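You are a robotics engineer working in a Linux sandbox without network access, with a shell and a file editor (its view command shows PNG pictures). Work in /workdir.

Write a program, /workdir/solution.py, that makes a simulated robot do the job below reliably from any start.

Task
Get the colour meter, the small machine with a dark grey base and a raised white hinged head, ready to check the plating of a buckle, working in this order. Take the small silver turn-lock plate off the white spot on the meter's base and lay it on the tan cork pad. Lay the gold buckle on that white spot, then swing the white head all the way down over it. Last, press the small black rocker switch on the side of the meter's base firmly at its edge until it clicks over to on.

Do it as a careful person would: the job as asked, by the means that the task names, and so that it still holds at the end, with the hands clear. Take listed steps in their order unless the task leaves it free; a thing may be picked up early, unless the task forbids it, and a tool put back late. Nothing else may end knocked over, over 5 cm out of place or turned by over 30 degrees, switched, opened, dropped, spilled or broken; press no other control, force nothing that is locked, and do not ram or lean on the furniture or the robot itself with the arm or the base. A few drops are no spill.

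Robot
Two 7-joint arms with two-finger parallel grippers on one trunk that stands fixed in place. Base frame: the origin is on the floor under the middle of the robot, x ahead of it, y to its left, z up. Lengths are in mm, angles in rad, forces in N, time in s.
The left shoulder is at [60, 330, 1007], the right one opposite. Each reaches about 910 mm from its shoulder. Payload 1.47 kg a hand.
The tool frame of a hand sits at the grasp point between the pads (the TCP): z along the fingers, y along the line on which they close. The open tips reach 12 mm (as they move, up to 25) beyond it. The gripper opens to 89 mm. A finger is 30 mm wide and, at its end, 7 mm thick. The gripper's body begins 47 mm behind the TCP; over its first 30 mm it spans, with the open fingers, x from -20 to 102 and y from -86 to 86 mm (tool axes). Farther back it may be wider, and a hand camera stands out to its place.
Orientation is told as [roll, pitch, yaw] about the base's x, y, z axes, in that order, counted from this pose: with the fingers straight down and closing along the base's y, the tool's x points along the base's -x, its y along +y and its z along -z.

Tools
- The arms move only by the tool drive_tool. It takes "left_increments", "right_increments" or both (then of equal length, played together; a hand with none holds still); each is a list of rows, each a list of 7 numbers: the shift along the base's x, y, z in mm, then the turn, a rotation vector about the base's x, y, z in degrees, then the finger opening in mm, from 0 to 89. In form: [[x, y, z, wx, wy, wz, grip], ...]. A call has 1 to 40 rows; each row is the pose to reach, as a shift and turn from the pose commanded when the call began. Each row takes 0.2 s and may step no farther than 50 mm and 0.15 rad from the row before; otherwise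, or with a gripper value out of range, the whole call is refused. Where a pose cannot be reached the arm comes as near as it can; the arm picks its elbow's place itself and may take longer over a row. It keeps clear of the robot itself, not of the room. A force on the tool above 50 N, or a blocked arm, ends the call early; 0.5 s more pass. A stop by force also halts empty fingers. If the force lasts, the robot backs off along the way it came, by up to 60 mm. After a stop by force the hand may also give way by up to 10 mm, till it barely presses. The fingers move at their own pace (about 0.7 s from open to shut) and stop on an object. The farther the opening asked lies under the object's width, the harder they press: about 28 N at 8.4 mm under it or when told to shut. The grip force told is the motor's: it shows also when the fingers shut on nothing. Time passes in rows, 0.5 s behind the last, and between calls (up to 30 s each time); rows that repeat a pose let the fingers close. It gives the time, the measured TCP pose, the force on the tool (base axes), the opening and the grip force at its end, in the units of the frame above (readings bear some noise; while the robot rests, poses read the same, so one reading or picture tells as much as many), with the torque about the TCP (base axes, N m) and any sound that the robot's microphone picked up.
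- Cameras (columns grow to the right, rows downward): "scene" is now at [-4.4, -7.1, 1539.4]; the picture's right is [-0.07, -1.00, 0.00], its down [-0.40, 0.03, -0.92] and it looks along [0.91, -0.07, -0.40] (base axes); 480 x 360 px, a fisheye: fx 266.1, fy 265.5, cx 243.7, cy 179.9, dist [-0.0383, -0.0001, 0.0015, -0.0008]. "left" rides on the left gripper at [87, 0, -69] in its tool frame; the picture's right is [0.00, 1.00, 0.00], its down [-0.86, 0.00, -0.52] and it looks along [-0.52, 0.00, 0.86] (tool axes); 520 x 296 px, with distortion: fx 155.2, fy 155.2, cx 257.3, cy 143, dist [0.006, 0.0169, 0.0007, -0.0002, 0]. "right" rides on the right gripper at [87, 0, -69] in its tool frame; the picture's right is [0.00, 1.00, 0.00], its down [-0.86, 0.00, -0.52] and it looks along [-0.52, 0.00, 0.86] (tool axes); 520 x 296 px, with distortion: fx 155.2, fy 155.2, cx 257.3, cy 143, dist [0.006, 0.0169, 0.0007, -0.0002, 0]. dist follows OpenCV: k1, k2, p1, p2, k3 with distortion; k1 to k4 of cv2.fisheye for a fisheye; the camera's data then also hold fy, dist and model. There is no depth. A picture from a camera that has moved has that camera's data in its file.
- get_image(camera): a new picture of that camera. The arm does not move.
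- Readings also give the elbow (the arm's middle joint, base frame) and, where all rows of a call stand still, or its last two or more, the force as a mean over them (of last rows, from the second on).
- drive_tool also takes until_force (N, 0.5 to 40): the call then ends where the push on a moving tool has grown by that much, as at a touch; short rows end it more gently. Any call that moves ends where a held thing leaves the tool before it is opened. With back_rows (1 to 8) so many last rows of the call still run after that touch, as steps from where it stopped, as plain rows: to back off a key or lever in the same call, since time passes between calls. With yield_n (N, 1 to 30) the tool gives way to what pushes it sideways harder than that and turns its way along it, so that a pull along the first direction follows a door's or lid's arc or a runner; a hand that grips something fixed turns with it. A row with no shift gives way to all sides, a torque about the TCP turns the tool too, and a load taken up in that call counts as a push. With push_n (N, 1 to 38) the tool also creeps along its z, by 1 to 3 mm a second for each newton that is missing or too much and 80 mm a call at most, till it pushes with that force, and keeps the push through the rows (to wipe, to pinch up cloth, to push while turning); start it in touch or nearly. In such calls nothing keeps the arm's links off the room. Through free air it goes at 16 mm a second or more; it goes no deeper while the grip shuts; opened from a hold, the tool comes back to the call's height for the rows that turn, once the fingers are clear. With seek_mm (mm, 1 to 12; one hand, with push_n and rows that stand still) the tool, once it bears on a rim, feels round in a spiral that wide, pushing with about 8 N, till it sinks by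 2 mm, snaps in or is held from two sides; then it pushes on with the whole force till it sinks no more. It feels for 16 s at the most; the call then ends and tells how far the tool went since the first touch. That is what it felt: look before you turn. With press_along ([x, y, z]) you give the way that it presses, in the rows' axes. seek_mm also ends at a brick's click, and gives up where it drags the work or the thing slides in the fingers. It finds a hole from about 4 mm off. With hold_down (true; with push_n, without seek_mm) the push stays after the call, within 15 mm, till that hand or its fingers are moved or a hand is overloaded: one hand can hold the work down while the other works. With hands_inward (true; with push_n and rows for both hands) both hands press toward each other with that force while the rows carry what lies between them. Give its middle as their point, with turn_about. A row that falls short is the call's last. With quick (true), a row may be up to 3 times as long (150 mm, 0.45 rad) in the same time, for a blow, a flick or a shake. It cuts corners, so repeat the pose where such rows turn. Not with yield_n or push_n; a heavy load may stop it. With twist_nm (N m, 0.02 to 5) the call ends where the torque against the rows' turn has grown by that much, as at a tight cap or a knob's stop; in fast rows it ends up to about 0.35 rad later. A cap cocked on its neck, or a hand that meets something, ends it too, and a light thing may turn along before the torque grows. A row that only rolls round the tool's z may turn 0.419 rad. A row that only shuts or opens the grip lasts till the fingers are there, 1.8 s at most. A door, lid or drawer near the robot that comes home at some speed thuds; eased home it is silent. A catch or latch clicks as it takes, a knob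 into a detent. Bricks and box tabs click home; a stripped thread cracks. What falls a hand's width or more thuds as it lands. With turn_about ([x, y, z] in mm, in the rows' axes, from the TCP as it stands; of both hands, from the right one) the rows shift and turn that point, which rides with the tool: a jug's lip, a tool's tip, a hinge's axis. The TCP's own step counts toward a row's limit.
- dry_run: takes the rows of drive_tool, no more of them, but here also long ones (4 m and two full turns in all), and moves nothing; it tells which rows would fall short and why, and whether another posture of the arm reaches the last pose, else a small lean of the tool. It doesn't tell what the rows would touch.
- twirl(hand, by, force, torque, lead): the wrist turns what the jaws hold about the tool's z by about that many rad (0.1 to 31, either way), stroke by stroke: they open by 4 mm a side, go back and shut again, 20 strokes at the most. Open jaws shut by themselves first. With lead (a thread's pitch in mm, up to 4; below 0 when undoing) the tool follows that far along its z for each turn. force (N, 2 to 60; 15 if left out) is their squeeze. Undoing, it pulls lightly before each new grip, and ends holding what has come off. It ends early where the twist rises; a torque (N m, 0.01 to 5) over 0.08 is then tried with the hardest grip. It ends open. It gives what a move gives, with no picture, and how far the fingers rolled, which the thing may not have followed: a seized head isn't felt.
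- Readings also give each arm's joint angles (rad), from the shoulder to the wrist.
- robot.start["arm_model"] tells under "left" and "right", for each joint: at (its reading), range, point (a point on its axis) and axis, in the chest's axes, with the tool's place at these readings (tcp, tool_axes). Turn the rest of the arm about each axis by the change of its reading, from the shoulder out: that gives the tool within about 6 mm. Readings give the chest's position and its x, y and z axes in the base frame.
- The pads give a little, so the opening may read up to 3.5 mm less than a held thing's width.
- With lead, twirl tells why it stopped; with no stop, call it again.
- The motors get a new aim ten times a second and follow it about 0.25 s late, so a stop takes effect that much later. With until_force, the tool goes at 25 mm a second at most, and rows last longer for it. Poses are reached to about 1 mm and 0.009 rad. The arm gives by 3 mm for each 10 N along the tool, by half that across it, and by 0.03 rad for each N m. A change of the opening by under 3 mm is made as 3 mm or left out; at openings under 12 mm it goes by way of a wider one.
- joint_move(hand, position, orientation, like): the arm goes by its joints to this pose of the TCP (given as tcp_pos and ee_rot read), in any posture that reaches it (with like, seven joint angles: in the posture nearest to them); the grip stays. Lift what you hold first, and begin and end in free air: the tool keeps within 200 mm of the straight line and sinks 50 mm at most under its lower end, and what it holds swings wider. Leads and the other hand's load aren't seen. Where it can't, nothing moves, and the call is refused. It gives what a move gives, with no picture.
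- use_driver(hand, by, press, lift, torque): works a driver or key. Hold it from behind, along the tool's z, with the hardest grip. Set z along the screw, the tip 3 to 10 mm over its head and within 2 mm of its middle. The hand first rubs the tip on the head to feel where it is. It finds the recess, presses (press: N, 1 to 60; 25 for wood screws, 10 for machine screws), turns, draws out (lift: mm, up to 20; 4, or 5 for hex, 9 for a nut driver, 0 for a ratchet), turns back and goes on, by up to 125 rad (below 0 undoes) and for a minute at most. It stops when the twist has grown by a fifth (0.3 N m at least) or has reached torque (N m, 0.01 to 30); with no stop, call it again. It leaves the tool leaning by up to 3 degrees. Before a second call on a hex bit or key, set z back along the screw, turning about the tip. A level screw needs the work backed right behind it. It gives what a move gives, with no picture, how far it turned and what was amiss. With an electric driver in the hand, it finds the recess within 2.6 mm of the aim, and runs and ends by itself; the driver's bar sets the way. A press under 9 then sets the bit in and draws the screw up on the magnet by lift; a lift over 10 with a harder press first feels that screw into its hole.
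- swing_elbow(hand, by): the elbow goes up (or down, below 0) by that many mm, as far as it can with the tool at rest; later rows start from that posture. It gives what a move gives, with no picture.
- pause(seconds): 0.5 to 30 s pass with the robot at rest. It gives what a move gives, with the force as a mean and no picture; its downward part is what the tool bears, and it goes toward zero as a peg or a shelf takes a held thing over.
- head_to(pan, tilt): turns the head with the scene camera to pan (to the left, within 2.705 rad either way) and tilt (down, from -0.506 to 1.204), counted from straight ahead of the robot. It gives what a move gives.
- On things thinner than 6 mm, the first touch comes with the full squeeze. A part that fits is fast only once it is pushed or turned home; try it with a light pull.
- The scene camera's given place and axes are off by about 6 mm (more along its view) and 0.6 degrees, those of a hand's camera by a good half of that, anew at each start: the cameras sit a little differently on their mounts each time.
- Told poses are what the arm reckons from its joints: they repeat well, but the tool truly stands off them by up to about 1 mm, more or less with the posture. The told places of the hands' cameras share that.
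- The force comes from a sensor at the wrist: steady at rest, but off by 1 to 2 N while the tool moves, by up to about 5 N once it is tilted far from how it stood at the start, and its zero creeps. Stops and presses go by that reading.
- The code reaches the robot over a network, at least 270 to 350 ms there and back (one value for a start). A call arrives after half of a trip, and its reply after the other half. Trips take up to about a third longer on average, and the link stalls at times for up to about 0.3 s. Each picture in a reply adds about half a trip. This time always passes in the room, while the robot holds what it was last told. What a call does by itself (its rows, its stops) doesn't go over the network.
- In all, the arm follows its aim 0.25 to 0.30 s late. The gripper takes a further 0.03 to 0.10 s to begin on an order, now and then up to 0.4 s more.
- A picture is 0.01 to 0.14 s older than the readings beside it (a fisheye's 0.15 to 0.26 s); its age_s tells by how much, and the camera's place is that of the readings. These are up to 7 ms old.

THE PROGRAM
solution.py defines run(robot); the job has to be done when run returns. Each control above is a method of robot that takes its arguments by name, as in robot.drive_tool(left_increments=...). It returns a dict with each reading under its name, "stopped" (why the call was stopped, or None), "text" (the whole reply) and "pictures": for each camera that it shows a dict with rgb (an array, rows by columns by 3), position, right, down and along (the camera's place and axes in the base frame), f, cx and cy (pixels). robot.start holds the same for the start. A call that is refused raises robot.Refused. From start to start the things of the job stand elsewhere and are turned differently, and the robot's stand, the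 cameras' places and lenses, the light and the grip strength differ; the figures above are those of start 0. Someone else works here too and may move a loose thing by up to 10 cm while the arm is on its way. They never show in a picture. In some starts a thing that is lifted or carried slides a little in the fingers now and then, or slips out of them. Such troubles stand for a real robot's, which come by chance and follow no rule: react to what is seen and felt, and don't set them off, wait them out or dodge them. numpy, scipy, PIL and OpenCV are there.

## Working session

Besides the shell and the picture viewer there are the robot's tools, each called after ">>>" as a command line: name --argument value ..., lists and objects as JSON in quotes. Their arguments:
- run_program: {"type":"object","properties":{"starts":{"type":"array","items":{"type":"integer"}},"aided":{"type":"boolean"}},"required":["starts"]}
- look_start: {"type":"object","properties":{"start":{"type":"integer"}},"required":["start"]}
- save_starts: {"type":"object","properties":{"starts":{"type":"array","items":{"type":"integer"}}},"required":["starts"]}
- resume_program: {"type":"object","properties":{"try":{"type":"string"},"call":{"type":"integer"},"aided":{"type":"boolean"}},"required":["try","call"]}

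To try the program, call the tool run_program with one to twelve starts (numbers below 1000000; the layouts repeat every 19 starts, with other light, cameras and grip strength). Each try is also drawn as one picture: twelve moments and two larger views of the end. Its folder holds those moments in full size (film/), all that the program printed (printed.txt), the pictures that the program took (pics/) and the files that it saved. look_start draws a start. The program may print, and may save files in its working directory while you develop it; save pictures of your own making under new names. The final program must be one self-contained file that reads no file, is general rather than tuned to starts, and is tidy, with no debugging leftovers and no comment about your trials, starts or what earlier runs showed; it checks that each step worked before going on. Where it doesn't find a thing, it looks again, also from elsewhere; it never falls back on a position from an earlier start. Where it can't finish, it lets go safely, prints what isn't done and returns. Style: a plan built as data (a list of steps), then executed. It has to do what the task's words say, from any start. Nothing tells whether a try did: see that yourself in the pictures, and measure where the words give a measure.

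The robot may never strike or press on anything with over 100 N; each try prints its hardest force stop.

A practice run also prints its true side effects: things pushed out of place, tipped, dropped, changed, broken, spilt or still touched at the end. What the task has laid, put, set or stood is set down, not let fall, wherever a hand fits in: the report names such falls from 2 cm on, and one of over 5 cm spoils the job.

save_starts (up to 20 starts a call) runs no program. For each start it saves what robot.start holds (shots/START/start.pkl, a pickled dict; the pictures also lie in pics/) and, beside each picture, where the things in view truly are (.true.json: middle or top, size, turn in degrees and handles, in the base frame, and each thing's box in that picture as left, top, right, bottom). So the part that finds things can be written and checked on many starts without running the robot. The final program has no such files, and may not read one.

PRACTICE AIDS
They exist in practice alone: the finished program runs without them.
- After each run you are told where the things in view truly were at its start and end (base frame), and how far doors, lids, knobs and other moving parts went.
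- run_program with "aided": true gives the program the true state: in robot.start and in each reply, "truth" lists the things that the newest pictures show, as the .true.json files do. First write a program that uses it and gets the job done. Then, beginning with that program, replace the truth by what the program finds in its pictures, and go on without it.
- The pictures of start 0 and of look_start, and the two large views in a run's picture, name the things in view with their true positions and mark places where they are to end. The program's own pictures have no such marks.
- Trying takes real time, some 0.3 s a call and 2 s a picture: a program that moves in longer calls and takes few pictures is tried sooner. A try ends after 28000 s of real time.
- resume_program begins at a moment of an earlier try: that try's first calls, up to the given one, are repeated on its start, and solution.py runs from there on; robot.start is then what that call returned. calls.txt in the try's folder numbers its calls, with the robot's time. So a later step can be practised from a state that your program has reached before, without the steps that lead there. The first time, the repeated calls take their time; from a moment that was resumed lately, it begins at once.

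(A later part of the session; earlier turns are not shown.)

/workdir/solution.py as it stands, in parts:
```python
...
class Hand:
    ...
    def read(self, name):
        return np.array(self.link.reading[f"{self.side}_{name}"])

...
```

```bash
cd /workdir; cat src/c_find.py
```

```text
# ---------------------------------------------------------------- patterns

@dataclass(frozen=True)
class Cue:
    """Points of a thing at which one of a picture's maps should be strong (or weak, by the weight)."""
    map: str
    weight: float
    points: np.ndarray
    directions: np.ndarray = None

    def placed(self, place):
        directions = None if self.directions is None else self.directions @ place.axes.T
        return replace(self, points=place.to_world(self.points), directions=directions)


def along(line, spacing):
    """Evenly spaced points on a line of straight pieces, and its direction at each."""
    line = np.asarray(line, float)
    pieces = np.diff(line, axis=0)
    run = np.r_[0, np.cumsum(np.linalg.norm(pieces, axis=1))]
    count = max(int(run[-1] / spacing), 2)
    stations = (np.arange(count) + 0.5) * run[-1] / count
    piece = np.searchsorted(run, stations) - 1
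    directions = pieces[piece] / np.diff(run)[piece, None]
    return line[piece] + directions * (stations - run[piece])[:, None], directions


def edge_cue(weight, lines, spacing):
    return Cue("edges", weight, *map(np.vstack, zip(*(along(line, spacing) for line in lines))))


def rectangle(length, width, z, x=0):
    return np.array([(x + a * length / 2, b * width / 2, z) for a, b in ((1, 1), (-1, 1), (-1, -1), (1, -1), (1, 1))])


def circle(radius):
    return np.array([SPOT_MIDDLE + radius * heading(a) for a in range(0, 361, 10)])


def outline(body, eye):
    """The closed line round a convex body as seen from the eye."""
    rays = body - eye
    ahead = rays.mean(0) / np.linalg.norm(rays.mean(0))
    side = np.cross(ahead, Z)
    flat = np.c_[rays @ side, rays @ np.cross(ahead, side)] / (rays @ ahead)[:, None]
    hull = cv2.convexHull(1000 * flat.astype(np.float32), returnPoints=False).ravel()
    return body[np.r_[hull, hull[0]]]


def beside(line, eye, offset, spacing):
    """Points that show just outside an outline, or inside it for an offset below zero."""
    points, directions = along(line, spacing)
    normals = np.cross(directions, points - eye)
    normals /= np.linalg.norm(normals, axis=1)[:, None]
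    return points + offset * normals * np.sign(np.sum(normals * (points - points.mean(0))))


def rounded(box, radius):
    """Points on a box with rounded edges."""
    ball = shell((-1, -1, -1), (1, 1, 1), 0.5)
    ball = radius * ball / np.linalg.norm(ball, axis=1)[:, None]
    return (corners(np.add(box[0], radius), np.subtract(box[1], radius))[:, None] + ball).reshape(-1, 3)


def blur_margin(eye):
    """An offset wide enough to clear a picture's blur, at the eye's distance."""
    return 2 + np.linalg.norm(eye) / 130


def meter_pattern(eye, head_angle):
    """The cues of the meter's base, pillar, label and spot that the head leaves in sight."""
    base, margin = outline(rounded(BASE, BASE_ROUNDING), eye), blur_margin(eye)
    pillar = [(PILLAR[0][0], y, z) for y, z in ((-38, 35), (-38, 0), (38, 0), (38, 35))]
    cues = [edge_cue(0.35, [base], 8), edge_cue(0.15, [circle(SPOT_RADIUS)], 5),
            edge_cue(0.15, [LABEL], 5), edge_cue(0.15, [pillar], 6),
            Cue("grey", 0.3, beside(base, eye, -margin, 10)), Cue("grey", -0.3, beside(base, eye, margin, 10)),
            Cue("white", 0.1, circle(SPOT_RADIUS - 6)), Cue("white", -0.1, circle(SPOT_RADIUS + 14))]
    seen = []
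    for cue in cues:
        rays = np.linspace(cue.points, eye, 40)[2:]
        in_head = (rays - HINGE) @ turn(Y, head_angle)
        free = np.minimum(box_distance(in_head, *HEAD), box_distance(rays, *PILLAR)).min(0) > 0
        if free.sum() > 3:
            seen.append(Cue(cue.map, cue.weight, cue.points[free], None if cue.directions is None else cue.directions[free]))
    return seen


def head_pattern(eye, angle):
    """The cues of the white head and its black handle, raised by an angle."""
    body = on_head(corners(*HEAD), angle)
    line = outline(body, eye)
    bar = on_head([HANDLE_BAR + y * Y for y in (-22, 22)], angle)
    return [edge_cue(0.4, [line], 10), Cue("white", 0.3, beside(line, eye, -8, 10)),
            Cue("black", 0.3, along(bar, 4)[0])]


def pad_pattern(eye):
    line, margin = outline(corners(*PAD.box()), eye), blur_margin(eye)
    return [edge_cue(0.3, [line], 12), Cue("cork", 0.4, beside(line, eye, -margin, 12)),
            Cue("cork", 0.3, along(rectangle(70, 40, PAD.height), 20)[0]),
            Cue("cork", -0.7, beside(line, eye, margin, 12))]


def buckle_pattern(eye):
    frame = rectangle(BUCKLE.length - 4, BUCKLE.width - 4, BUCKLE.height / 2)
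    line = outline(rounded(BUCKLE.box(), 2.4), eye)
    holes = np.array(list(product((-10, 0, 10), (-7, 7), [BUCKLE.height / 2])))
    return [edge_cue(0.3, [line], 6), Cue("gold", 1.0, along(frame, 5)[0]), Cue("gold", -0.3, holes),
            Cue("gold", -1.0, beside(line, eye, blur_margin(eye), 6))]


def plate_pattern(eye):
    """The cues of the plate's four sides, nearest first, and of its knob; its near rim and crest shine."""
    rim = rectangle(PLATE.length - 1, PLATE.width - 1, 2)
    sides = sorted((rim[i:i + 2] for i in range(4)), key=lambda side: -side.mean(0) @ eye / np.linalg.norm(side.mean(0)))
    (back, _, low), (front, _, high) = KNOB
    crest = [(back, 0, high - 0.7), (front, 0, high - 0.7)]
    feet = sorted(corners(*KNOB)[::2], key=lambda corner: corner @ np.cross(eye, Z))
    ends = [[corner, corner + (high - low) * Z] for corner in (feet[0], feet[-1])]
    top = along(rectangle(32, 18, PLATE.thickness), 8)[0]
    return [*(edge_cue(weight, [side], 4.5) for weight, side in zip((0.3, 0.3, 0.3, 0.2), sides)),
            edge_cue(0.3, [crest], 4), edge_cue(0.25, ends, 2.5),
            Cue("shine", 0.1, along(sides[0], 4)[0] + 0.5 * Z), Cue("shine", 0.25, along(crest, 4)[0]),
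            Cue("grey", 0.3, top), Cue("white", 0.1, top), Cue("black", -0.1, top), Cue("gold", -0.3, along(rim, 8)[0])]


def finger_pattern(pose):
    """The cues of the two finger tips' outlines, in the base frame."""
    half, tip = pose.opening / 2 + 1.1, tip_reach(pose.opening) - 1.5
    line = np.array([(-15, 0, -34), (-15, 0, 0), (15, 0, 0), (15, 5.7, 0), (15, 5.7, -11), (15, 8, -12), (15, 8, -32)])
    lines = [((line + (0, half, tip)) * (1, side, 1)) @ pose.axes.T + pose.at for side in (-1, 1)]
    inside = [(np.array([(x, half + y, tip - z) for x, y in ((15, 3), (0, 0)) for z in (5, 15, 25)]) * (1, side, 1))
              @ pose.axes.T + pose.at for side in (-1, 1)]
    ends = [line[2:4] for line in lines]
    return [edge_cue(0.8, lines, 2), edge_cue(0.2, ends, 1), Cue("black", 0.3, np.vstack(inside))]


def agreement(picture, cues, shifts):
    """How well a picture bears out the cues, for each of several shifts of them."""
    total = np.zeros(len(shifts))
    for cue in cues:
        points = cue.points + shifts[:, None]
        values = picture.sample(picture.maps[cue.map], points)
        if cue.directions is not None:
            u, v = np.moveaxis(picture.pixels(points + cue.directions) - picture.pixels(points), -1, 0)
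            values = (values[..., 0] * (v * v - u * u) - values[..., 1] * 2 * u * v) / (u * u + v * v + 1e-9)
        in_view = np.isfinite(values).sum(1)
        total += cue.weight * np.nansum(values, 1) / np.maximum(in_view, 0.75 * len(cue.points))
    return total


def climb(merit, steps):
    """The nearest peak of a function of small changes, and its height; what has no step is held."""
    ways = np.diag(steps)[np.nonzero(steps)]
    simplex = np.vstack([np.zeros(len(ways)), np.eye(len(ways))])
    peak = minimize(lambda change: -merit(change @ ways), simplex[0], method="Nelder-Mead",
                    options=dict(initial_simplex=simplex, xatol=0.05, fatol=1e-3))
    return peak.x @ ways, -peak.fun


def lying_flat(points, yaws):
    """Groups of places to try: each is one place, with the shifts that lead to others near it."""
    tiles = np.unique(points[:, :2] // 150, axis=0, return_inverse=True)[1].ravel()
    parts = [points[tiles == tile] for tile in np.unique(tiles)]
    return [(Place(part.mean(0), yaw), part - part.mean(0)) for part, yaw in product(parts, yaws)]


def leaning(kind, feet, uphill, height):
    """Groups of places in which a thing stands on the bench and leans on a step above the given feet."""
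    groups = []
    for spin, slope in product(range(0, 180, 15), (12, 20, 30, 42, 54, 66)):
        half = np.abs(heading(spin)) @ (kind.length, kind.width, 0) / 2
        run, rise, _ = half * heading(slope)
        out = min(run, (height - rise) * run / rise)
        if out > -2 and 2 * rise > 0.6 * height:
            middle = feet.mean(0) - out * heading(uphill) + rise * Z
            groups.append((Place(middle, uphill + spin, slope, uphill), feet - feet.mean(0)))
    return groups


def search(picture, pattern, groups, count=3):
    """The places in the groups that fit a pattern best and differ from each other."""
    scores = np.concatenate([agreement(picture, [cue.placed(place) for cue in pattern(place.to_local(picture.eye))], shifts)
                             for place, shifts in groups])
    owners = np.repeat(np.arange(len(groups)), [len(shifts) for _, shifts in groups])
    points = np.vstack([place.at + shifts for place, shifts in groups])
    yaws = np.array([place.yaw for place, _ in groups])[owners]
    for _ in range(min(count, len(scores))):
        best = np.argmax(scores)
        yield replace(groups[owners[best]][0], at=points[best])
        alike = np.abs(wrap(yaws - yaws[best], 180)) < 40
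        scores[alike & (np.linalg.norm(points - points[best], axis=1) < 15)] = -np.inf


def refine(picture, pattern, place, free_height):
    """The place near a given one that fits a pattern best, and how well it fits."""
    leans = place.slope > 0
    steps = np.array([1, 1, 2 * free_height, 1 if free_height else 3, 3 * leans, 4 * leans])
    for size in (2.0, 1.0):
        cues, sight = pattern(place.to_local(picture.eye)), place.at - picture.eye
        ways = np.array([X, Y, sight / np.linalg.norm(sight)])

        def changed(change):
            return Place(place.at + change[:3] @ ways, *(change[3:] + (place.yaw, place.slope, place.uphill)))

        def merit(change):
            trial = changed(change)
            return agreement(picture, [cue.placed(trial) for cue in cues], np.zeros((1, 3)))[0]

        change, score = climb(merit, size * steps)
        place = changed(change)
    return place, score


def best_fit(picture, pattern, groups, free_height=False, possible=lambda place: True):
    fits = [refine(picture, pattern, place, free_height) for place in search(picture, pattern, groups)] if groups else []
    return max((fit for fit in fits if possible(fit[0])), key=lambda fit: fit[1], default=(None, -np.inf))


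def disc(middle, radius, spacing):
    ticks = np.arange(-(radius // spacing), radius // spacing + 1) * spacing
    return middle + np.array([(x, y, 0) for x, y in product(ticks, ticks) if np.hypot(x, y) <= radius])


# ---------------------------------------------------------------- seeing

class Eyes:
    """Takes pictures and keeps the workplace up to date with what they show."""
    PATTERNS = {PLATE: plate_pattern, BUCKLE: buckle_pattern, PAD: pad_pattern}
    YAWS = range(0, 180, 15)
    SURE = {PLATE: 0.83, BUCKLE: 0.4, PAD: 0.6}
    LIKELY = {PLATE: 0.72, BUCKLE: 0.25, PAD: 0.4}
    RANGE = {PLATE: 300, BUCKLE: 380, PAD: 420}
    LEANING_HANDICAP = 0.05
    SURE_FROM_AFAR = {BUCKLE: 0.25, PAD: 0.6}
    SURE_OF_METER_FROM_AFAR = 0.45
    SURE_OF_METER = 0.55
    SURE_OF_SHUT_METER = 0.46
    SURE_OF_HEAD = 0.35
    SURE_OF_FINGERS = 0.7

    def __init__(self, link, workplace):
        self.link, self.workplace = link, workplace
        self.mount_errors = {}
        self.rough = set()    # what is known from the scene camera only
        self.hunches = {}     # where the last picture showed something like a thing, but not surely
        self.height_felt = False

    def survey(self):
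        """Notes roughly what the scene camera shows; gives the set of things seen."""
        workplace, picture = self.workplace, Picture(self.link.picture("scene"))
        bench_map = BenchMap(picture, workplace.bench_height if workplace.meter else USUAL_BENCH_HEIGHT)
        picture.map_colours(bench_map.wood)
        points = bench_map.points_on_top(2) + BASE_HEIGHT * Z
        points = points[picture.sample(picture.maps["grey"], points + 60 * X) > 0.3]
        meter, score = best_fit(picture, self.meter_pattern, lying_flat(points, range(-60, 61, 12)))
        if score < self.SURE_OF_METER_FROM_AFAR:
            return set()
        workplace.meter, workplace.bench_map, self.rough = meter, bench_map, {METER}
        if PLATE not in workplace.things:
            workplace.things[PLATE] = Place(meter.at, meter.yaw + 90)
            self.rough.add(PLATE)
        head = on_head(np.vstack([corners(*HEAD), corners(*HANDLE)]), workplace.head_angle)
        known = [meter.to_world(corners(*BASE)), meter.to_world(np.vstack([corners(*PILLAR), head]))]
        if self.spot(picture, PAD, "cork", bench_map.points_on_top(2)):
            known.append(workplace.things[PAD].to_world(corners(*PAD.box())))
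        bench_map.mark_clutter(known)
        points = bench_map.points_on_top(1)
        self.spot(picture, BUCKLE, "gold", points[bench_map.from_clutter(points) > 12])
        return self.rough

    def spot(self, picture, kind, colour, points):
        points = self.workplace.support(points, kind)
        points = points[picture.sample(cv2.dilate(picture.maps[colour], np.ones((5, 5))), points) > 0.3]
        place, score = best_fit(picture, self.PATTERNS[kind], lying_flat(points, self.YAWS))
        if score > self.SURE_FROM_AFAR[kind]:
            self.workplace.things[kind] = place
            self.rough.add(kind)
        return kind in self.rough

    def meter_pattern(self, eye):
        return meter_pattern(eye, self.workplace.head_angle)

    def take(self, hand):
        """A picture of a hand's camera, set right by where the fingers show in it, without the fingers."""
        shot, pose = self.link.picture(hand.side), hand.pose.opened(float(hand.read("width")))
        if hand.side not in self.mount_errors and pose.opening > 50:
            self.find_mount_error(hand.side, Picture(shot), pose)
        picture = Picture(shot, pose.axes @ self.mount_errors.get(hand.side, np.zeros(3)))
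        picture.map_colours(self.wood_in(picture))
        fingers, rest = gripper_shape(round(pose.opening))
        picture.blank(np.vstack([fingers * (0.7, 1, 0.8), rest]) @ pose.axes.T + pose.at)
        return picture

    def find_mount_error(self, side, picture, pose):
        cues = finger_pattern(pose)
        shifts = np.array(list(product(np.arange(-9, 9.1, 1.5), repeat=3)))
        rough = shifts[np.argmax(agreement(picture, cues, shifts))]
        change, score = climb(lambda change: agreement(picture, cues, (rough + change)[None])[0], np.ones(3))
        if score > self.SURE_OF_FINGERS:
            self.mount_errors[side] = -(rough + change) @ pose.axes

    def wood_in(self, picture):
        """The colour of the bare bench top near the camera."""
        bench_map = self.workplace.bench_map
        points = bench_map.points_on_top(3)
        colours = picture.sample(picture.colour, points)
        brown = (np.abs(colours[:, 1:] - bench_map.wood[1:]) < 0.15).all(1) & (colours[:, 0] > 4)
        nearest = np.argsort(np.linalg.norm(points[brown] - picture.eye, axis=1))[:400]
        return np.median(colours[brown][nearest], axis=0) if brown.any() else bench_map.wood

    def see_meter(self, hand):
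        """Tells whether a hand's camera shows the meter, and notes its place."""
        picture, workplace = self.take(hand), self.workplace
        for radius, yaws in ((27, [0]), (130, np.arange(-30, 31, 10))):
            groups = lying_flat(disc(workplace.meter.at, radius, 4.5), workplace.meter.yaw + np.array(yaws))
            meter, score = best_fit(picture, self.meter_pattern, groups, free_height=not self.height_felt)
            if score > (self.SURE_OF_METER if workplace.head_angle > 30 else self.SURE_OF_SHUT_METER):
                self.note_meter(meter)
                return True
        return False

    def note_meter(self, meter):
        """Heights go by the meter's, and what was seen from afar is off by as much as the meter was."""
        workplace = self.workplace
        shift = meter.at - workplace.meter.at
        for kind, place in workplace.things.items():
            workplace.things[kind] = place.shifted(shift if kind in self.rough else shift * Z)
        if METER in self.rough:
            workplace.bench_map.move(shift)
        workplace.meter, self.rough = meter, set()

    def note_felt_height(self, higher):
        """Sets all heights right by how much higher than expected a top was felt."""
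        self.note_meter(self.workplace.meter.shifted(higher * Z))
        self.height_felt = True

    def see(self, hand, kind, near=None):
        """Tells whether a hand's camera shows a thing near a point or its last place, and notes where."""
        workplace = self.workplace
        if near is None and kind not in workplace.things:
            return False
        picture = self.take(hand)
        if kind is PLATE:
            picture.discount(self.meter_edges(picture))
        last = workplace.things.get(kind)
        near = last.at if near is None else near
        fit = partial(best_fit, picture, self.PATTERNS[kind], possible=partial(workplace.possible, kind))
        place, score = fit(self.flat_places(picture, kind, near))
        if kind is not PAD:
            around = (place.at, 35) if score > self.SURE[kind] else (near, 90)
            fits = [(place, score), fit(self.leaning_places(picture, kind, *around))]
            if last and last.slope and picture.shows(last.at[None])[0]:
                fits.append(fit([(last, np.zeros((1, 3)))]))
            place, score = max(((place, score - self.LEANING_HANDICAP * bool(place and place.slope))
                                for place, score in fits), key=lambda fit: fit[1])
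        self.hunches.pop(kind, None)
        if score > self.SURE[kind]:
            workplace.things[kind] = place
        elif score > self.LIKELY[kind]:
            self.hunches[kind] = place
        return score > self.SURE[kind]

    def meter_edges(self, picture):
        """Points on the edges that the meter itself shows."""
        meter = self.workplace.meter
        eye = meter.to_local(picture.eye)
        lines = [outline(rounded(BASE, BASE_ROUNDING), eye), rectangle(206, 136, -2, 40), outline(corners(*PILLAR), eye)]
        lines += [LABEL, *(np.add(LABEL[:2], depth * Z) for depth in range(-4, -20, -4))]
        white = picture.sample(picture.maps["white"], meter.to_world(circle(SPOT_RADIUS - 3))) > 0.8
        return meter.to_world(np.vstack([along(line, 2)[0] for line in lines] + [circle(SPOT_RADIUS)[white]]))

    def in_view(self, picture, kind, points):
        """Tells for each point whether a thing there would show well enough."""
        ranges = np.linalg.norm(points - picture.eye, axis=1)
        rays = np.linspace(points + 8 * Z, picture.eye, 25)
        return ((ranges < self.RANGE[kind]) & (picture.eye[2] - points[:, 2] > 0.28 * ranges)
                & picture.shows(points) & (self.workplace.from_meter(rays).min(0) > 0))

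    def flat_places(self, picture, kind, near):
        """The places near a point in which a thing could lie flat, and where the picture shows something."""
        workplace = self.workplace
        points = workplace.support(disc(near, 135, 8 if kind is PAD else 3), kind)
        points = points[(workplace.bench_map.from_edge(points) > -15) & (workplace.from_meter(points + 12 * Z) > 10)]
        if kind is PLATE:
            strength = cv2.dilate(np.nan_to_num(picture.maps["busy"]), np.ones((5, 5)))
            points = points[picture.sample(strength, points + PLATE.height * Z) > 0.3]
        return lying_flat(points[self.in_view(picture, kind, points)], self.YAWS)

    def leaning_places(self, picture, kind, near, radius):
        """The places near a point in which a thing could lean with its top toward the camera."""
        groups = []
        for start, end, height in self.workplace.steps():
            feet, uphill = along([start, end], 3)[0], azimuth_of(end - start) + 90
            feet = feet[(np.linalg.norm((feet - near)[:, :2], axis=1) < radius)
                        & self.in_view(picture, kind, feet - 12 * heading(uphill))]
            if len(feet):
                groups += leaning(kind, feet, uphill, height)
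        eyes = [place.to_local(picture.eye) for place, _ in groups]
        return [group for group, eye in zip(groups, eyes) if eye[2] > 0.28 * np.linalg.norm(eye)]

    def see_head(self, hand):
        """Notes by how much the head is raised, if the picture shows it."""
        picture, meter = self.take(hand), self.workplace.meter
        angles = np.arange(0, 66, 0.5)
        scores = [agreement(picture, [cue.placed(meter) for cue in head_pattern(meter.to_local(picture.eye), angle)],
                            np.zeros((1, 3)))[0] for angle in angles]
        if max(scores) > self.SURE_OF_HEAD:
            self.workplace.head_angle = angles[np.argmax(scores)]
```

```bash
cd /workdir; cat src/d_plan.py
```

```text
# ---------------------------------------------------------------- planning moves

@dataclass(frozen=True)
class Move:
    """A way to a working pose, found free and within reach."""
    hand: Hand
    posture: tuple    # the ready posture to set out from, or None to go on from where the hand is
    way: list         # the poses to pass, in free air
    pose: Pose        # the working pose
    joints: np.ndarray
    stroke: np.ndarray = None    # the push or pull to make from there, if any


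class Planner:
    """Chooses among possible poses those that an arm can reach with the most room to spare."""
    ROOMY = np.array([14, 25])     # gaps to the known things and to clutter that are ample
    TIGHTEST = 3
    VIEWING_GAP = 35
    SKEWS, WIDE_SKEWS = (0, -7, 7, -14, 14), (0, -14, 14, -28, 28)
    TILTS, WIDE_TILTS = (35, 38, 41, 31, 26), (35, 45, 25, 15, 5, -10, -25)
    CARRY_HEIGHT = 12              # above the meter's base
    HOVERS = ((20, 38), (30, 22), (35, 10))
    STAND_OFFS = ((70, 75), (100, 35), (25, 110))

    def __init__(self, workplace):
        self.workplace = workplace

    def gaps(self, pose, ignore=None):
        return np.minimum(self.workplace.clearance(pose, ignore), self.ROOMY)

    def ranked(self, options, ignore=None):
        """Sorts (pose, penalty) options, best first, and leaves out those that do not fit."""
        rated = [(self.gaps(pose, ignore), penalty, pose) for pose, penalty in options]
        rated.sort(key=lambda r: r[1] - r[0] @ (1, 0.3))
        return [pose for gaps, _, pose in rated if gaps[0] >= self.TIGHTEST]

    def passage(self, hand, joints, start, poses, ignore=None):
        """The joint angles after a way that is nowhere much tighter than at its ends, or None."""
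        path = subdivide(start, poses, 20, 8)
        least = np.minimum(self.gaps(start, ignore), self.gaps(poses[-1], ignore)) - (2, 5)
        least[0] = min(least[0], 8)
        return hand.chain.follow(joints, path) if all((self.gaps(pose, ignore) >= least).all() for pose in path) else None

    def moves(self, hands, poses, ways, ignore=None):
        """Yields a move for each of the poses that can be reached by one of its ways."""
        for hand in hands:
            starts = [(posture, *posture) for posture in hand.postures]
            if not hand.parked:
                starts.insert(0, (None, hand.pose, hand.read("joint angles")))
            for pose, (posture, start, joints) in product(poses, starts):
                if hand.chain.follow(joints, subdivide(start, [pose], 60, 20)) is None:
                    continue
                for way in ways(pose):
                    after = self.passage(hand, joints, start, [*way, pose], ignore)
                    if after is not None:
                        yield Move(hand, posture, way, pose, after)
                        break

    def ways_in(self, pose, normal):
        """Ways that end hovering just short of a pose on a surface."""
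        return [[*lead, pose.backed(*hover, normal)] for hover in self.HOVERS
                for lead in [[]] + [[pose.backed(*off)] for off in self.STAND_OFFS]]

    def ways_along(self, pose, short):
        """Ways that come in along the fingers and end short of a pose."""
        end, farther = (pose.shifted(-back * pose.axes[:, 2]) for back in (short, short + 65))
        return [[end], [farther, end], [farther.backed(30, 50), end]]

    def way_back(self, hand):
        """The roomiest way from a working pose to one from which the place can be seen."""
        here = hand.pose
        ways = [[here.backed(*hover), here.backed(*off)] for off, hover in product(self.STAND_OFFS, self.HOVERS)]
        return max(ways, key=lambda way: min(8, *(self.gaps(pose)[0] for pose in subdivide(here, way, 20)[1:])))

    def way_out(self, hand):
        """A way from where the hand is to one of its ready poses."""
        here, joints = hand.pose, hand.read("joint angles")
        for off, (ready, _) in product(((0, 0), *self.STAND_OFFS), hand.postures):
            way = [here.backed(*off), ready.opened(here.opening)]
            if self.passage(hand, joints, here, way) is not None:
                return way
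        return [here.backed(*self.STAND_OFFS[1]), here.backed(160, 100)]

    def view(self, hands, point, swing):
        """A move that shows a point to a hand's camera, by choice from the given side."""
        yaw, options = self.workplace.meter.yaw, []
        for azimuth, tilt, off in product(range(-60, 61, 15), (35, 45), ((45, 75), (110, 90), (180, 110))):
            pose = tips_on(point, attitude(yaw + azimuth, tilt), 60).backed(*off)
            if (self.workplace.in_sight(pose.at + pose.axes @ CAMERA, point)
                    and self.workplace.clearance(pose)[0] > self.VIEWING_GAP):
                options.append((pose, 0.05 * abs(azimuth - swing) + 0.2 * tilt + 0.05 * off[0]))
        ways = lambda pose: [[]] + [[pose.backed(*off)] for off in self.STAND_OFFS]
        return next(self.moves(hands, self.ranked(options), ways), None)

    def reach_for(self, hands, kind, targets):
        """A move to take a thing or, failing that, to draw it to where it can be taken."""
        return self.grasp(hands, kind, targets) or self.drag(hands, kind)

    def grasp(self, hands, kind, targets):
        """A move that puts the open fingers round a thing, from which it can be taken to a target."""
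        place, yaw = self.workplace.things[kind], self.workplace.meter.yaw
        now, options = hands[0].pose, []
        skews, tilts, lift = (self.WIDE_SKEWS, self.WIDE_TILTS, 3) if place.slope else (self.SKEWS, self.TILTS, 0)
        for quarter, skew, tilt, short, play in product(range(4), skews, tilts, (0, 7), (12, 8)):
            azimuth = 90 * quarter + skew
            if abs(wrap(place.yaw + azimuth - yaw)) < 100:
                span = np.abs(heading(azimuth + 90)[:2]) @ kind.grip
                point = (kind.floor + lift) * Z - (short + kind.floor) * heading(azimuth)
                pose = tips_on(point, attitude(azimuth, tilt), span + play)
                pose = Pose(place.to_world(pose.at), place.axes @ pose.axes, pose.opening)
                options.append((pose, 0.25 * abs(skew) + 0.1 * abs(tilt - 35) + 0.5 * short - 0.8 * play
                                + 0.02 * np.linalg.norm(pose.turn_from(now))))
        for move in islice(self.moves(hands, self.ranked(options, kind), partial(self.ways_in, normal=place.normal), kind), 16):
            if self.carry(move.hand, move.joints, move.pose, Hold.of(kind, place, move.pose, move.pose.opening), targets):
                return move
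        return None

    def carry(self, hand, joints, start, hold, targets):
        """The way on which a held thing is lifted, levelled, and brought to rest on one of the targets."""
        meter = self.workplace.meter
        level = turn_onto(start.axes @ hold.normal, Z) @ start.axes

        def held_at(point, swing):
            axes = turn(Z, swing) @ level
            return Pose(point - axes @ hold.offset, axes, hold.width)

        azimuth = azimuth_of(-level[:, 0])
        options = [(held_at(target, wrap(meter.yaw + end - azimuth)), 3 * rank + 0.03 * abs(end))
                   for (rank, target), end in product(enumerate(targets), range(-70, 71, 10))]
        cruise = meter.at[2] + self.CARRY_HEIGHT
        lifted = hold.point(start) * (1, 1, 0) + cruise * Z
        for end, early in product(self.ranked(options, hold.kind), (0, 1)):
            swing = wrap(azimuth_of(-end.axes[:, 0]) - azimuth)
            if hand.chain.follow(joints, subdivide(start, [held_at(lifted, early * swing), end], 60, 20)) is None:
                continue
            for line in self.carry_lines(lifted, hold.point(end)):
                line[:, 2] = cruise
                run = np.r_[0, np.cumsum(np.linalg.norm(np.diff(line, axis=0), axis=1))] + 1e-6
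                way = [held_at(point, swing * max(part, early)) for point, part in zip(line, run / run[-1])] + [end]
                if self.passage(hand, joints, start, way, hold.kind) is not None:
                    return way
        return None

    def carry_lines(self, origin, target):
        """Lines over the bench between two points, straight or round the front of the meter's head."""
        meter = self.workplace.meter
        a, b = meter.to_local(origin), meter.to_local(target)
        lines = [[a, b]]
        for front in (-25, -50):
            ahead_a, ahead_b = ((min(p[0], front), p[1], 0) for p in (a, b))
            lines += [[a, ahead_a, b], [a, ahead_b, b], [a, ahead_a, ahead_b, b], [a - 12 * X, ahead_a, ahead_b, b]]
        for wide in (-190, 190):
            if max(a[1] * wide, b[1] * wide) > abs(wide) * BASE[1][1]:
                lines.append([a, (-40, wide, 0), b])
        return [meter.to_world(line) for line in lines]

    def drag(self, hands, kind):
        """A move that sets the shut finger tips on a thing in a tight place, to pull it from there."""
        workplace = self.workplace
        place, meter = workplace.things[kind], workplace.meter
        if place.at[2] > meter.at[2] - 5:
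            pull = meter.to_world((5, 0, 0)) - place.at
        else:
            ring = np.array([place.at + 50 * heading(a) for a in range(0, 360, 30)])
            room = np.minimum(workplace.distance(ring + 60 * Z, kind), workplace.clutter_distance(ring))
            walls = box_distance(meter.to_local(ring), *BASE)
            pull = ring[np.argmax(np.min([room + 0.1 * walls, walls, workplace.bench_map.from_edge(ring)], 0))] - place.at
        pull = pull * (1, 1, 0)
        options = []
        flats = place.to_world(list(product((-15, 15), (-8, 8), [kind.thickness])) if kind is PLATE else [kind.thickness * Z])
        for azimuth, tilt, roll in product(range(-60, 61, 15), (35, 50, 60, 68, 75), range(-165, 181, 15)):
            nearest = min(flats, key=lambda point: point @ heading(meter.yaw + azimuth))
            options.append((tips_on(nearest, attitude(meter.yaw + azimuth, tilt, roll), 0), 0.01 * abs(roll) + 0.02 * abs(azimuth)))
        ways = lambda pose: self.ways_along(pose.shifted(6 * Z), 70)
        for move in self.moves(hands, self.ranked(options, kind), ways, kind):
            if self.passage(move.hand, move.joints, move.pose, [move.pose.shifted(pull)], kind) is not None:
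                return replace(move, stroke=pull)
        return None

    def head_arc(self, axes, angles):
        """The poses that keep the head's handle bar between the finger tips."""
        bars = self.workplace.meter.to_world([on_head(HANDLE_BAR, angle) for angle in angles])
        return [Pose(bar - 12 * axes[:, 2], axes, 14) for bar in bars]

    def head_grasp(self, hands):
        workplace = self.workplace
        angles = np.linspace(workplace.head_angle, -3, 8)
        for hand, tilt, roll in product(hands, (55, 65, 45), (-90, 90)):
            arc = self.head_arc(attitude(workplace.meter.yaw, tilt, roll * hand.outward), angles)
            for move in self.moves([hand], [arc[0].opened(40)], lambda pose: self.ways_along(pose, 45), HANDLE):
                if hand.chain.follow(move.joints, subdivide(arc[0], arc[1:], 20)) is not None:
                    return move
        return None

    def rocker_press(self, hands):
        """A move that sets the end edge of the shut fingers across the rocker's raised edge.

        The fingers' edge stands nearly upright, so that the push is level even if the height is a little off.
        """
        meter, options = self.workplace.meter, []
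        inward = meter.to_world(Y) - meter.at
        facing, stroke = inward - 0.18 * Z, 20 * inward + 5 * Z
        for azimuth, tilt, flip in product((45, 55), (35, 42, 50), (1, -1)):
            ahead = attitude(meter.yaw + azimuth, tilt)[:, 2]
            edge = np.cross(ahead, facing) / np.linalg.norm(np.cross(ahead, facing))
            outer = np.cross(ahead, edge)
            tcp = meter.to_world(ROCKER_EDGE) - tip_reach(0) * ahead + 7 * outer
            options.append((Pose(tcp - stroke / 2, np.c_[flip * edge, flip * outer, ahead], 0), 0.3 * azimuth))
        ways = lambda pose: [[pose.shifted(up * Z - out * inward), pose.shifted(25 * Z - 10 * inward)]
                             for out, up in ((10, 25), (40, 70), (90, 90))]
        return next((replace(move, stroke=stroke) for move in self.moves(hands, self.ranked(options), ways)), None)
```

```bash
cd /workdir; cat src/e_job.py
```

```text
# ---------------------------------------------------------------- doing the job

class Job:
    TRIES = 8
    HEAD_VIEWS = ((0, 0.6), (0.45, 0.6), (-0.45, 0.6), (0, 0.9))
    SEARCH_POINTS = [(x, y, 0) for x, y in ((0, 0), (70, 0), (-120, 0), (0, 170), (0, 340), (130, 200), (0, -170), (0, -340), (130, -200))]
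    SWINGS = (0, 45, -45)
    TOUCH = 3
    EMPTY = 2          # shut fingers with nothing between them stand nearer than this
    ON_SPOT = 7        # the buckle's middle lies this near to the spot's
    ON_PAD = 22        # the plate's middle lies this far inside the pad's edge

    def __init__(self, robot):
        self.link = Link(robot)
        self.hands = [Hand(self.link, side) for side in ("left", "right")]
        self.workplace = Workplace()
        self.planner = Planner(self.workplace)
        self.eyes = Eyes(self.link, self.workplace)
        self.active = None

    # -- getting about

    def hands_for(self, *points):
        """Both hands, the one on the points' side of the meter first."""
        side = sum(self.workplace.meter.to_local(point)[1] for point in points)
        return sorted(self.hands, key=lambda hand: -side * hand.outward - 100 * (hand is self.active))

    def withdraw(self):
        if self.active:
            self.active.drive(self.planner.way_out(self.active))
            self.active = None

    def set_out(self, move):
        """Takes a move's way up to its last pose in free air; tells whether the hand got there."""
        if move.posture or move.hand is not self.active:
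            self.withdraw()
        if move.posture:
            move.hand.take_posture(*move.posture)
        self.active = move.hand
        return not move.way or move.hand.drive(move.way)

    def back_off(self):
        hand = self.active
        hand.drive(self.planner.way_back(hand))

    def clear_hands(self):
        self.withdraw()
        for hand in self.hands:
            hand.park()

    # -- finding things

    def survey(self, *kinds):
        """Looks over the bench with the scene camera, turning the head while something is missing."""
        self.clear_hands()
        missing = {METER, *kinds}
        for pan, tilt in self.HEAD_VIEWS:
            self.link.call("head_to", pan=pan, tilt=tilt)
            missing -= self.eyes.survey()
            if not missing:
                return
        if METER in missing:
            raise Unfinished("the colour meter was not found")

    def go_and_view(self, hands, point, swing=0):
        move = self.planner.view(hands, point, swing)
        return bool(move) and self.set_out(move) and move.hand.drive([move.pose])

    def view_meter(self, hands, part=(0, 0, 0)):
        for swing in (0, 30, -30, 0):
            point = self.workplace.meter.to_world(part)
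            if self.go_and_view(hands, point, swing) and self.eyes.see_meter(self.active):
                return
            if swing:
                self.survey()
        raise Unfinished("the colour meter was not seen from near by")

    def find(self, kind, hands):
        """Finds a thing with a hand's camera, if need be after a new look over the whole bench."""
        if self.active and self.eyes.see(self.active, kind) or self.look_round(kind, hands):
            return
        self.survey(*{kind} - {PLATE})
        self.view_meter(hands)
        if not self.look_round(kind, hands):
            raise Unfinished(f"the {kind.name} was not found")

    def look_round(self, kind, hands):
        """Looks for a thing where it was last, wherever something like it shows, and all round the meter."""
        workplace, hunches = self.workplace, []
        known = [workplace.things[kind].at] if kind in workplace.things else []
        around = workplace.support(workplace.meter.to_world(self.SEARCH_POINTS))
        views = [(hands, *view) for view in product(known, self.SWINGS)]
        views += [(self.hands_for(point), point, 0) for point in around]
        while views:
            hunch = self.eyes.hunches.pop(kind, None)
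            if hunch and len(hunches) < 3 and all(hunch.apart(old) > 30 for old in hunches):
                hunches.append(hunch)
                views[:0] = [(hands, hunch.at, swing) for swing in self.SWINGS]
            order, point, swing = views.pop(0)
            if self.go_and_view(order, point, swing) and self.eyes.see(self.active, kind, point):
                return True
        return False

    def see_goal(self, goal):
        return self.eyes.see(self.active, PAD) if goal is PAD else self.eyes.see_meter(self.active)

    # -- moving a thing

    def targets(self, goal):
        """Where a thing may be laid, best first."""
        if goal is not PAD:
            return [self.workplace.meter.to_world(SPOT_MIDDLE * (0.5, 0, 0))]
        pad = self.workplace.things[PAD]
        points = pad.to_world([(0, 0, PAD.height), *product((-28, 28), (-13, 13), [PAD.height])])
        return [points[0], *sorted(points[1:], key=np.linalg.norm)[:2]]

    def lies_on(self, kind, goal):
        place = self.workplace.things[kind]
        if place.slope:
            return False
        if goal is PAD:
            return self.workplace.margin_on_pad(place.at) > self.ON_PAD
        return place.apart(Place(self.targets(SPOT)[0])) < self.ON_SPOT

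    def lay(self, kind, goal):
        """Lays a thing on the pad or on the spot, taking it up anew till it is seen there."""
        workplace = self.workplace
        hands = self.hands_for(*(workplace.things.get(thing, workplace.meter).at for thing in (kind, goal)))
        self.view_meter(hands)
        if goal is PAD:
            self.find(PAD, hands)
        for _ in range(self.TRIES):
            self.find(kind, hands)
            if self.lies_on(kind, goal):
                return
            hands = self.hands_for(workplace.things[kind].at, self.targets(goal)[0])
            move = self.hover_over(hands, kind, goal)
            if move.stroke is not None:
                self.drag(move, kind)
            elif self.take(move, kind) and self.carry(move.hand, kind, goal):
                self.set_down(move.hand, kind)
            self.back_off()
            self.see_goal(goal)
        self.find(kind, hands)
        if not self.lies_on(kind, goal):
            raise Unfinished(f"the {kind.name} could not be laid in its place")

    def hover_over(self, hands, kind, goal):
        """Follows a thing till a hand hovers just short of it; gives the move that the hand is on."""
        for _ in range(self.TRIES):
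            move, before = self.planner.reach_for(hands, kind, self.targets(goal)), self.workplace.things[kind]
            if move is None:
                break
            if not (self.set_out(move) and self.eyes.see(move.hand, kind)):
                self.back_off()
                self.find(kind, [move.hand])
                continue
            now, slack = self.workplace.things[kind], 2 if before.slope else 1
            pose = move.pose.shifted(now.to_world(kind.floor * Z) - before.to_world(kind.floor * Z))
            if (now.apart(before) < 5 * slack and abs(wrap(now.yaw - before.yaw, 180)) < 8 * slack
                    and now.normal @ before.normal > np.cos(np.radians(10 * slack))
                    and self.planner.gaps(pose, kind)[0] >= self.planner.TIGHTEST - slack):
                return replace(move, pose=pose)
        raise Unfinished(f"no hand could be brought to the {kind.name}")

    def touch_down(self, move, place):
        """Lowers the finger tips till they touch; tells whether they are about where the move has them."""
        hand, pose = move.hand, move.pose
        if hand.feel(pose.shifted(9 * place.normal), self.TOUCH, 25):
            return False
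        return hand.feel(pose.shifted(-9 * place.normal), self.TOUCH) or place.slope > 0

    def take(self, move, kind):
        """Sets the finger tips down round a thing and grips it; tells whether it is held."""
        hand, place = move.hand, self.workplace.things[kind]
        if not self.touch_down(move, place):
            return False
        higher = hand.pose.at[2] - move.pose.at[2]
        hand.drive([hand.pose.shifted(0.8 * place.normal)])
        width = hand.grip(0)
        if not min(kind.grip) - 7 < width < np.hypot(*kind.grip) + 2:
            hand.grip(move.pose.opening)
            return False
        if not place.slope:
            self.eyes.note_felt_height(higher)
        hand.holding = Hold.of(kind, self.workplace.things[kind], hand.pose, width)
        return True

    def drag(self, move, kind):
        """Draws a thing into the open under the shut finger tips."""
        hand, place = move.hand, self.workplace.things[kind]
        if self.touch_down(move, place):
            hand.drive([hand.pose.shifted(move.stroke)], 4, push_n=4, press_along=[0, 0, -1])
            hand.drive([hand.pose.backed(6, 8)])
            self.workplace.things[kind] = Place(self.workplace.support(place.at + move.stroke), place.yaw)

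    def still_held(self, hand):
        """Tells whether the fingers hold their thing, and notes where it is or was last."""
        hold = hand.holding
        self.workplace.things[hold.kind] = Place(self.workplace.support(hold.point(hand.pose)))
        if hand.read("width") < self.EMPTY:
            hand.holding = None
        return hand.holding is not None

    def carry(self, hand, kind, goal):
        """Carries the held thing low till it hangs over its goal, looking for the goal on arrival."""
        for _ in range(self.TRIES):
            targets, start = self.targets(goal), hand.pose.opened(hand.holding.width)
            way = self.planner.carry(hand, hand.read("joint angles"), start, hand.holding, targets)
            if way is None:
                break
            arrived = hand.drive([pose.opened(0) for pose in way[:-1]], 20)
            if not self.still_held(hand):
                return False
            self.see_goal(goal)
            if arrived and np.linalg.norm(self.targets(goal)[0] - targets[0]) < (10 if goal is PAD else 3):
                break
        return True

    def set_down(self, hand, kind):
        """Lowers the held thing till it rests, and lets go."""
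        self.still_held(hand)
        hold, pose = hand.holding, hand.pose
        if hold:
            above_bench = hold.point(pose)[2] - self.workplace.bench_height
            hand.feel(pose.shifted(-(above_bench + 10) * Z), self.TOUCH)
            hand.drive([hand.pose.shifted(0.5 * Z)])
            hand.grip(hold.width + 14)
            hand.holding = None

    # -- working the meter

    def lower_head(self):
        """Takes the head's handle loosely between the fingers and leads it down till it rests."""
        workplace, planner = self.workplace, self.planner
        hands = self.hands_for(workplace.meter.at)
        for _ in range(3):
            move = planner.head_grasp(hands)
            if move is None:
                raise Unfinished("the head's handle is out of reach")
            hand, axes = move.hand, move.pose.axes
            if self.set_out(move) and not hand.feel(move.pose, 5, 5):
                hand.grip(14)
                hand.drive(planner.head_arc(axes, np.linspace(workplace.head_angle, 12, 12)), 8, until_force=12)
                if not self.link.reading["stopped"]:
                    hand.drive(planner.head_arc(axes, (8, 4, 0, -4)), 2, until_force=4)
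                hand.grip(40)
            hand.drive([hand.pose.shifted(-60 * axes[:, 2])])
            self.eyes.see_head(hand)
            if workplace.head_angle < 6:
                return
        raise Unfinished("the head is not all the way down")

    def switch_on(self):
        """Presses the rocker's raised edge till it clicks, but not so hard that the meter slides."""
        hands = self.hands_for(self.workplace.meter.to_world(-200 * Y))
        for force in (5, 7, 10):
            self.view_meter(hands[:1], (-50, BASE[0][1], 0))
            move = self.planner.rocker_press(hands[:1])
            if move is None:
                raise Unfinished("the rocker switch is out of reach")
            hand = move.hand
            if self.set_out(move) and not hand.feel(move.pose, self.TOUCH, 5):
                self.link.heard.clear()
                hand.feel(move.pose.shifted(move.stroke), force, 1)
                hand.drive([move.pose])
            clicked = any("click" in sound for sound in self.link.heard)
            hand.drive(move.way[::-1])
            if clicked:
                return
        raise Unfinished("the rocker switch did not click")

    def let_go(self):
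        """Sets down whatever is held and takes the hands away."""
        for hand in self.hands:
            if hand.holding:
                self.set_down(hand, hand.holding.kind)
                self.back_off()
        self.clear_hands()


PLAN = [
    ("find the meter, the pad and the buckle", Job.survey, (PAD, BUCKLE)),
    ("lay the turn-lock plate on the cork pad", Job.lay, (PLATE, PAD)),
    ("lay the buckle on the white spot", Job.lay, (BUCKLE, SPOT)),
    ("swing the head down over the buckle", Job.lower_head, ()),
    ("press the rocker switch on", Job.switch_on, ()),
    ("take the hands clear", Job.clear_hands, ()),
]


def run(robot):
    job = Job(robot)
    for index, (description, step, arguments) in enumerate(PLAN):
        try:
            step(job, *arguments)
        except (Unfinished, robot.Refused) as trouble:
            print(f"Stopped: {trouble}. Not done: " + "; ".join(entry[0] for entry in PLAN[index:]) + ".")
            job.let_go()
            return
        print(f"Done: {description}.")
```

```bash
cd /workdir; cp -r src src_bak2; dev/build.sh final; python3 -c "import ast;ast.parse(open('solution.py').read())"; cat dev/trace.py dev/trace2.py dev/drops.py dev/lg.sh dev/exp.sh dev/ed.py dev/mont.py dev/t6.py
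```

```text
_call = Link.call
def _traced(self, name, **a):
    r = _call(self, name, **a)
    if name != 'get_image':
        side = a.get('hand') or ('left' if 'left_increments' in a else 'right')
        extra = ' REACH' if 'out of reach' in r['text'] else ''
        rows = a.get(side + '_increments')
        open('trace.txt', 'a').write(f"{r['time']:.1f} {name} {side} n={len(rows) if rows else ''} uf={a.get('until_force','')} p={r[side+'_tcp_pos']} r={r[side+'_ee_rot']} F={r[side+'_ft_force']} w={r[side+'_width']} q={r[side+'_joint angles']} {r.get('heard') or ''} {r['stopped'] or ''}{extra}\n")
        if extra or r.get('heard') or (r['stopped'] and 'as much as was asked' not in r['stopped']): print('  !!', r['time'], name, side, r['stopped'], r.get('heard'), extra)
    return r
Link.call = _traced
def _wrap(cls, name, show):
    f = getattr(cls, name)
    def g(self, *a, **k):
        import time
        t = time.process_time(); r = f(self, *a, **k); print('  ', name, show(self, r, *a), f'{time.process_time()-t:.1f}s'); return r
    setattr(cls, name, g)
def _mv(s, m, *a):
    if m is None: return 'NONE'
    z = m.pose.axes[:, 2]
    return f"{m.hand.side} {'' if m.posture is None else 'posture%+.0f' % m.posture[1][6]} az {np.degrees(np.arctan2(z[1], z[0])):.0f} tilt {np.degrees(np.arccos(-z[2])):.0f} roll {np.degrees(np.arctan2(-m.pose.axes[2,1],-m.pose.axes[2,0])):.0f} w {m.pose.opening:.0f} way {len(m.way)} gaps {s.gaps(m.pose, a[1] if len(a) > 1 and isinstance(a[1], Kind) else None).round()}"
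_wrap(Planner, 'grasp', _mv); _wrap(Planner, 'drag', _mv)


import pickle, time
def print(*a): open('log.txt', 'a').write(' '.join(map(str, a)) + '\n')
_fits, _T, _n = [], {}, [0]
_best_fit = best_fit
def best_fit(*a, **k):
    r = _best_fit(*a, **k); _fits.append(r); return r
def _picture(self, camera):
    r = self.call("get_image", camera=camera); _n[0] += 1
    _T.update({t['name']: t for t in r.get('truth') or []})
    pickle.dump({'pic': r['pictures'][camera], 'truth': r.get('truth'), 'state': {k: v for k, v in self.reading.items() if k not in ('pictures', 'arm_model', 'truth')}}, open(f'{_n[0]:02d}_{camera}.pkl', 'wb'))
    return r['pictures'][camera]
Link.picture = _picture
def _true(name):
    t = _T.get(name)
    if not t: return None
    if name == METER: return Place(np.array(t['centre']) * [1, 1, 0] - 40 * heading(t['yaw'] + 90) + 1025 * Z, t['yaw'] + 90)
    return Place(np.array([*t['centre'][:2], t['foot_top_z'][0]]), t['yaw'])
def _tell(e, name, fit):
    p, sc = fit; t = _true(name)
    if p is None: return f'{name}: none'
    where = p.at if name == METER else e.workplace.meter.to_local(p.at)
    return f"{name[-6:]}: {sc:.2f} at {where.round().astype(int)} {p.yaw:.0f}" + (f" slope {p.slope:.0f} up {p.uphill:.0f}" if p.slope else '') + (f" err {(p.at - t.at).round().astype(int)} {wrap(p.yaw - t.yaw, 180):.0f}" + (f" TILT {_T[name]['tilt']}" if _T[name].get('tilt') else '') if t else '')
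def _eyes(name, show):
    f = getattr(Eyes, name)
    def g(self, *a):
        _fits.clear(); t = time.process_time(); r = f(self, *a)
        print(f"  [{_n[0]}] t={self.link.reading['time']} {'' if r or r is None else 'MISS '}{show(self, *a)} ({time.process_time() - t:.1f}s)"); return r
    setattr(Eyes, name, g)
np.set_printoptions(suppress=True)
_eyes('survey', lambda e: ' | '.join(_tell(e, n, f) for n, f in zip((METER, PAD.name, BUCKLE.name), _fits)))
_eyes('see_meter', lambda e, h: h.side + ' ' + _tell(e, METER, _fits[-1]))
_eyes('see', lambda e, h, k, near=None: h.side + ' ' + (_tell(e, k.name, max(_fits, key=lambda f: f[1] - .05 * bool(f[0] and f[0].slope))) if _fits else k.name))
_eyes('see_head', lambda e, h: f"head {e.workplace.head_angle} true {_T.get('colour meter head', {}).get('now')}")
_eyes('note_felt_height', lambda e, z: f"felt {z:.1f} -> {e.workplace.bench_height:.1f}")
_eyes('find_mount_error', lambda e, side, *a: f"mount {side} {np.round(e.mount_errors.get(side, np.nan), 1)}")

_carry, _left = Job.carry, {PLATE: NP, BUCKLE: NB}
_rng = []
def _drop(self, hand, kind, goal):
    if not _rng: _rng.append(np.random.default_rng(int(abs(sum(self.link.robot.start['left_tcp_pos'])) * 100)))
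    rng, w = _rng[0], self.workplace
    if _left[kind] <= 0: return _carry(self, hand, kind, goal)
    _left[kind] -= 1
    side = -1 if kind is PLATE else 1
    if kind is PLATE and rng.random() < PADP:
        p = w.things[PAD]; d = (w.meter.at - p.at) * [1, 1, 0]; d = turn(Z, rng.uniform(-25, 25)) @ d / np.linalg.norm(d); off = rng.uniform(-2, 16)
        pts = p.at + np.arange(120)[:, None] * d; t = pts[np.argmin(abs(w.margin_on_pad(pts) + off))] + 8 * Z; tag = f'pad {off:.0f}'
    else:
        off, x = rng.uniform(-1, 20), rng.uniform(-30, 45); t = w.meter.to_world((x, side * (70 + off), 0)); tag = f'x {x:.0f} off {off:.0f}'
    start = hand.pose.opened(hand.holding.width); origin = start.at + start.axes @ hand.holding.offset
    way = self.planner.carry(hand, hand.read('joint angles'), start, hand.holding, [t])
    if way is None: print('no way', tag); return _carry(self, hand, kind, goal)
    hand.drive([p.opened(0) for p in way[:-1]], 20)
    if self.still_held(hand):
        hand.grip(hand.holding.width + 12); hand.holding = None
    print('DROP', kind.name, tag)
    return False
Job.carry = _drop
Job.TRIES = 16
PLAN = PLAN[:3]
#!/bin/bash
# compact log of a run dir
grep -v "mount\|rk pad\| meter\|^Done" $1/log.txt | sed 's/ \+/ /g; s/turn-lock //' | cut -c1-${3:-125} | head -${2:-40}
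#!/bin/bash
/workdir/dev/build.sh trace; sed "$2" /workdir/dev/$1 >> /workdir/solution.py
def sub(f,a,b):
    f='/workdir/src/'+f; s=open(f).read(); assert s.count(a)==1,(f,a,s.count(a)); open(f,'w').write(s.replace(a,b))
def between(f,a,b,new):
    f='/workdir/src/'+f; s=open(f).read(); i=s.index(a); j=s.index(b,i); open(f,'w').write(s[:i]+new+s[j:])
A,B,C,F,P,J='a_model.py','b_hand.py','c_eyes.py','c_find.py','d_plan.py','e_job.py'
import sys,cv2,numpy as np,pickle
run=sys.argv[1]; o=[]
for n in sys.argv[2:]:
    if n.endswith('.png'): im=cv2.imread(f'{run}/pics/{n}')
    else: im=pickle.load(open(f'{run}/{n}.pkl','rb'))['pic']['rgb'][...,::-1]
    if im.shape[0]==296: im=im[::-1,::-1]
    else: im=cv2.resize(im,(395,296))
    t=np.zeros((296,520,3),np.uint8); t[:,:im.shape[1]]=im; cv2.putText(t,n,(3,290),0,.5,(0,255,0),1); o.append(t)
while len(o)%3: o.append(o[0]*0)
cv2.imwrite('/workdir/pics/z.png',np.vstack([np.hstack(o[i:i+3]) for i in range(0,len(o),3)]))
from ev import *
class BM:
    def from_clutter(b,p): return np.full(len(p),99.)
    from_edge=from_clutter
def mk(n):
    st=pickle.load(open(f'/workdir/shots/{n}/start.pkl','rb')); T={t['name']:t for t in __import__('json').load(open(f'/workdir/shots/{n}/pics/000_scene.true.json'))['things']}
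    class R: start=st
    j=s.Job(R); w=j.workplace; w.meter=s.Place(np.array(T['colour meter stage']['top']),0); w.bench_map=BM()
    w.things={k:place(T[k.name]) for k in(s.PAD,s.PLATE,s.BUCKLE)}
    for h in j.hands: h.parked=True
    return j
if __name__=='__main__':
  for n in range(19):
    j=mk(n); w=j.workplace; w.head_angle=2; w.things[s.PLATE]=s.Place(w.things[s.PAD].at+8*s.Z)
    m,inw=j.planner.rocker_press(j.hands[1:])
    if m is None: print(n,None); continue
    c=s.tip_corners(0)@m.pose.axes.T+m.pose.at
    print(n,w.meter.at,m.pose.axes.T.round(2).tolist(),j.planner.gaps(m.pose),len(m.way),m.posture[1][6].round(1))
  print(w.meter.to_local(c))
```

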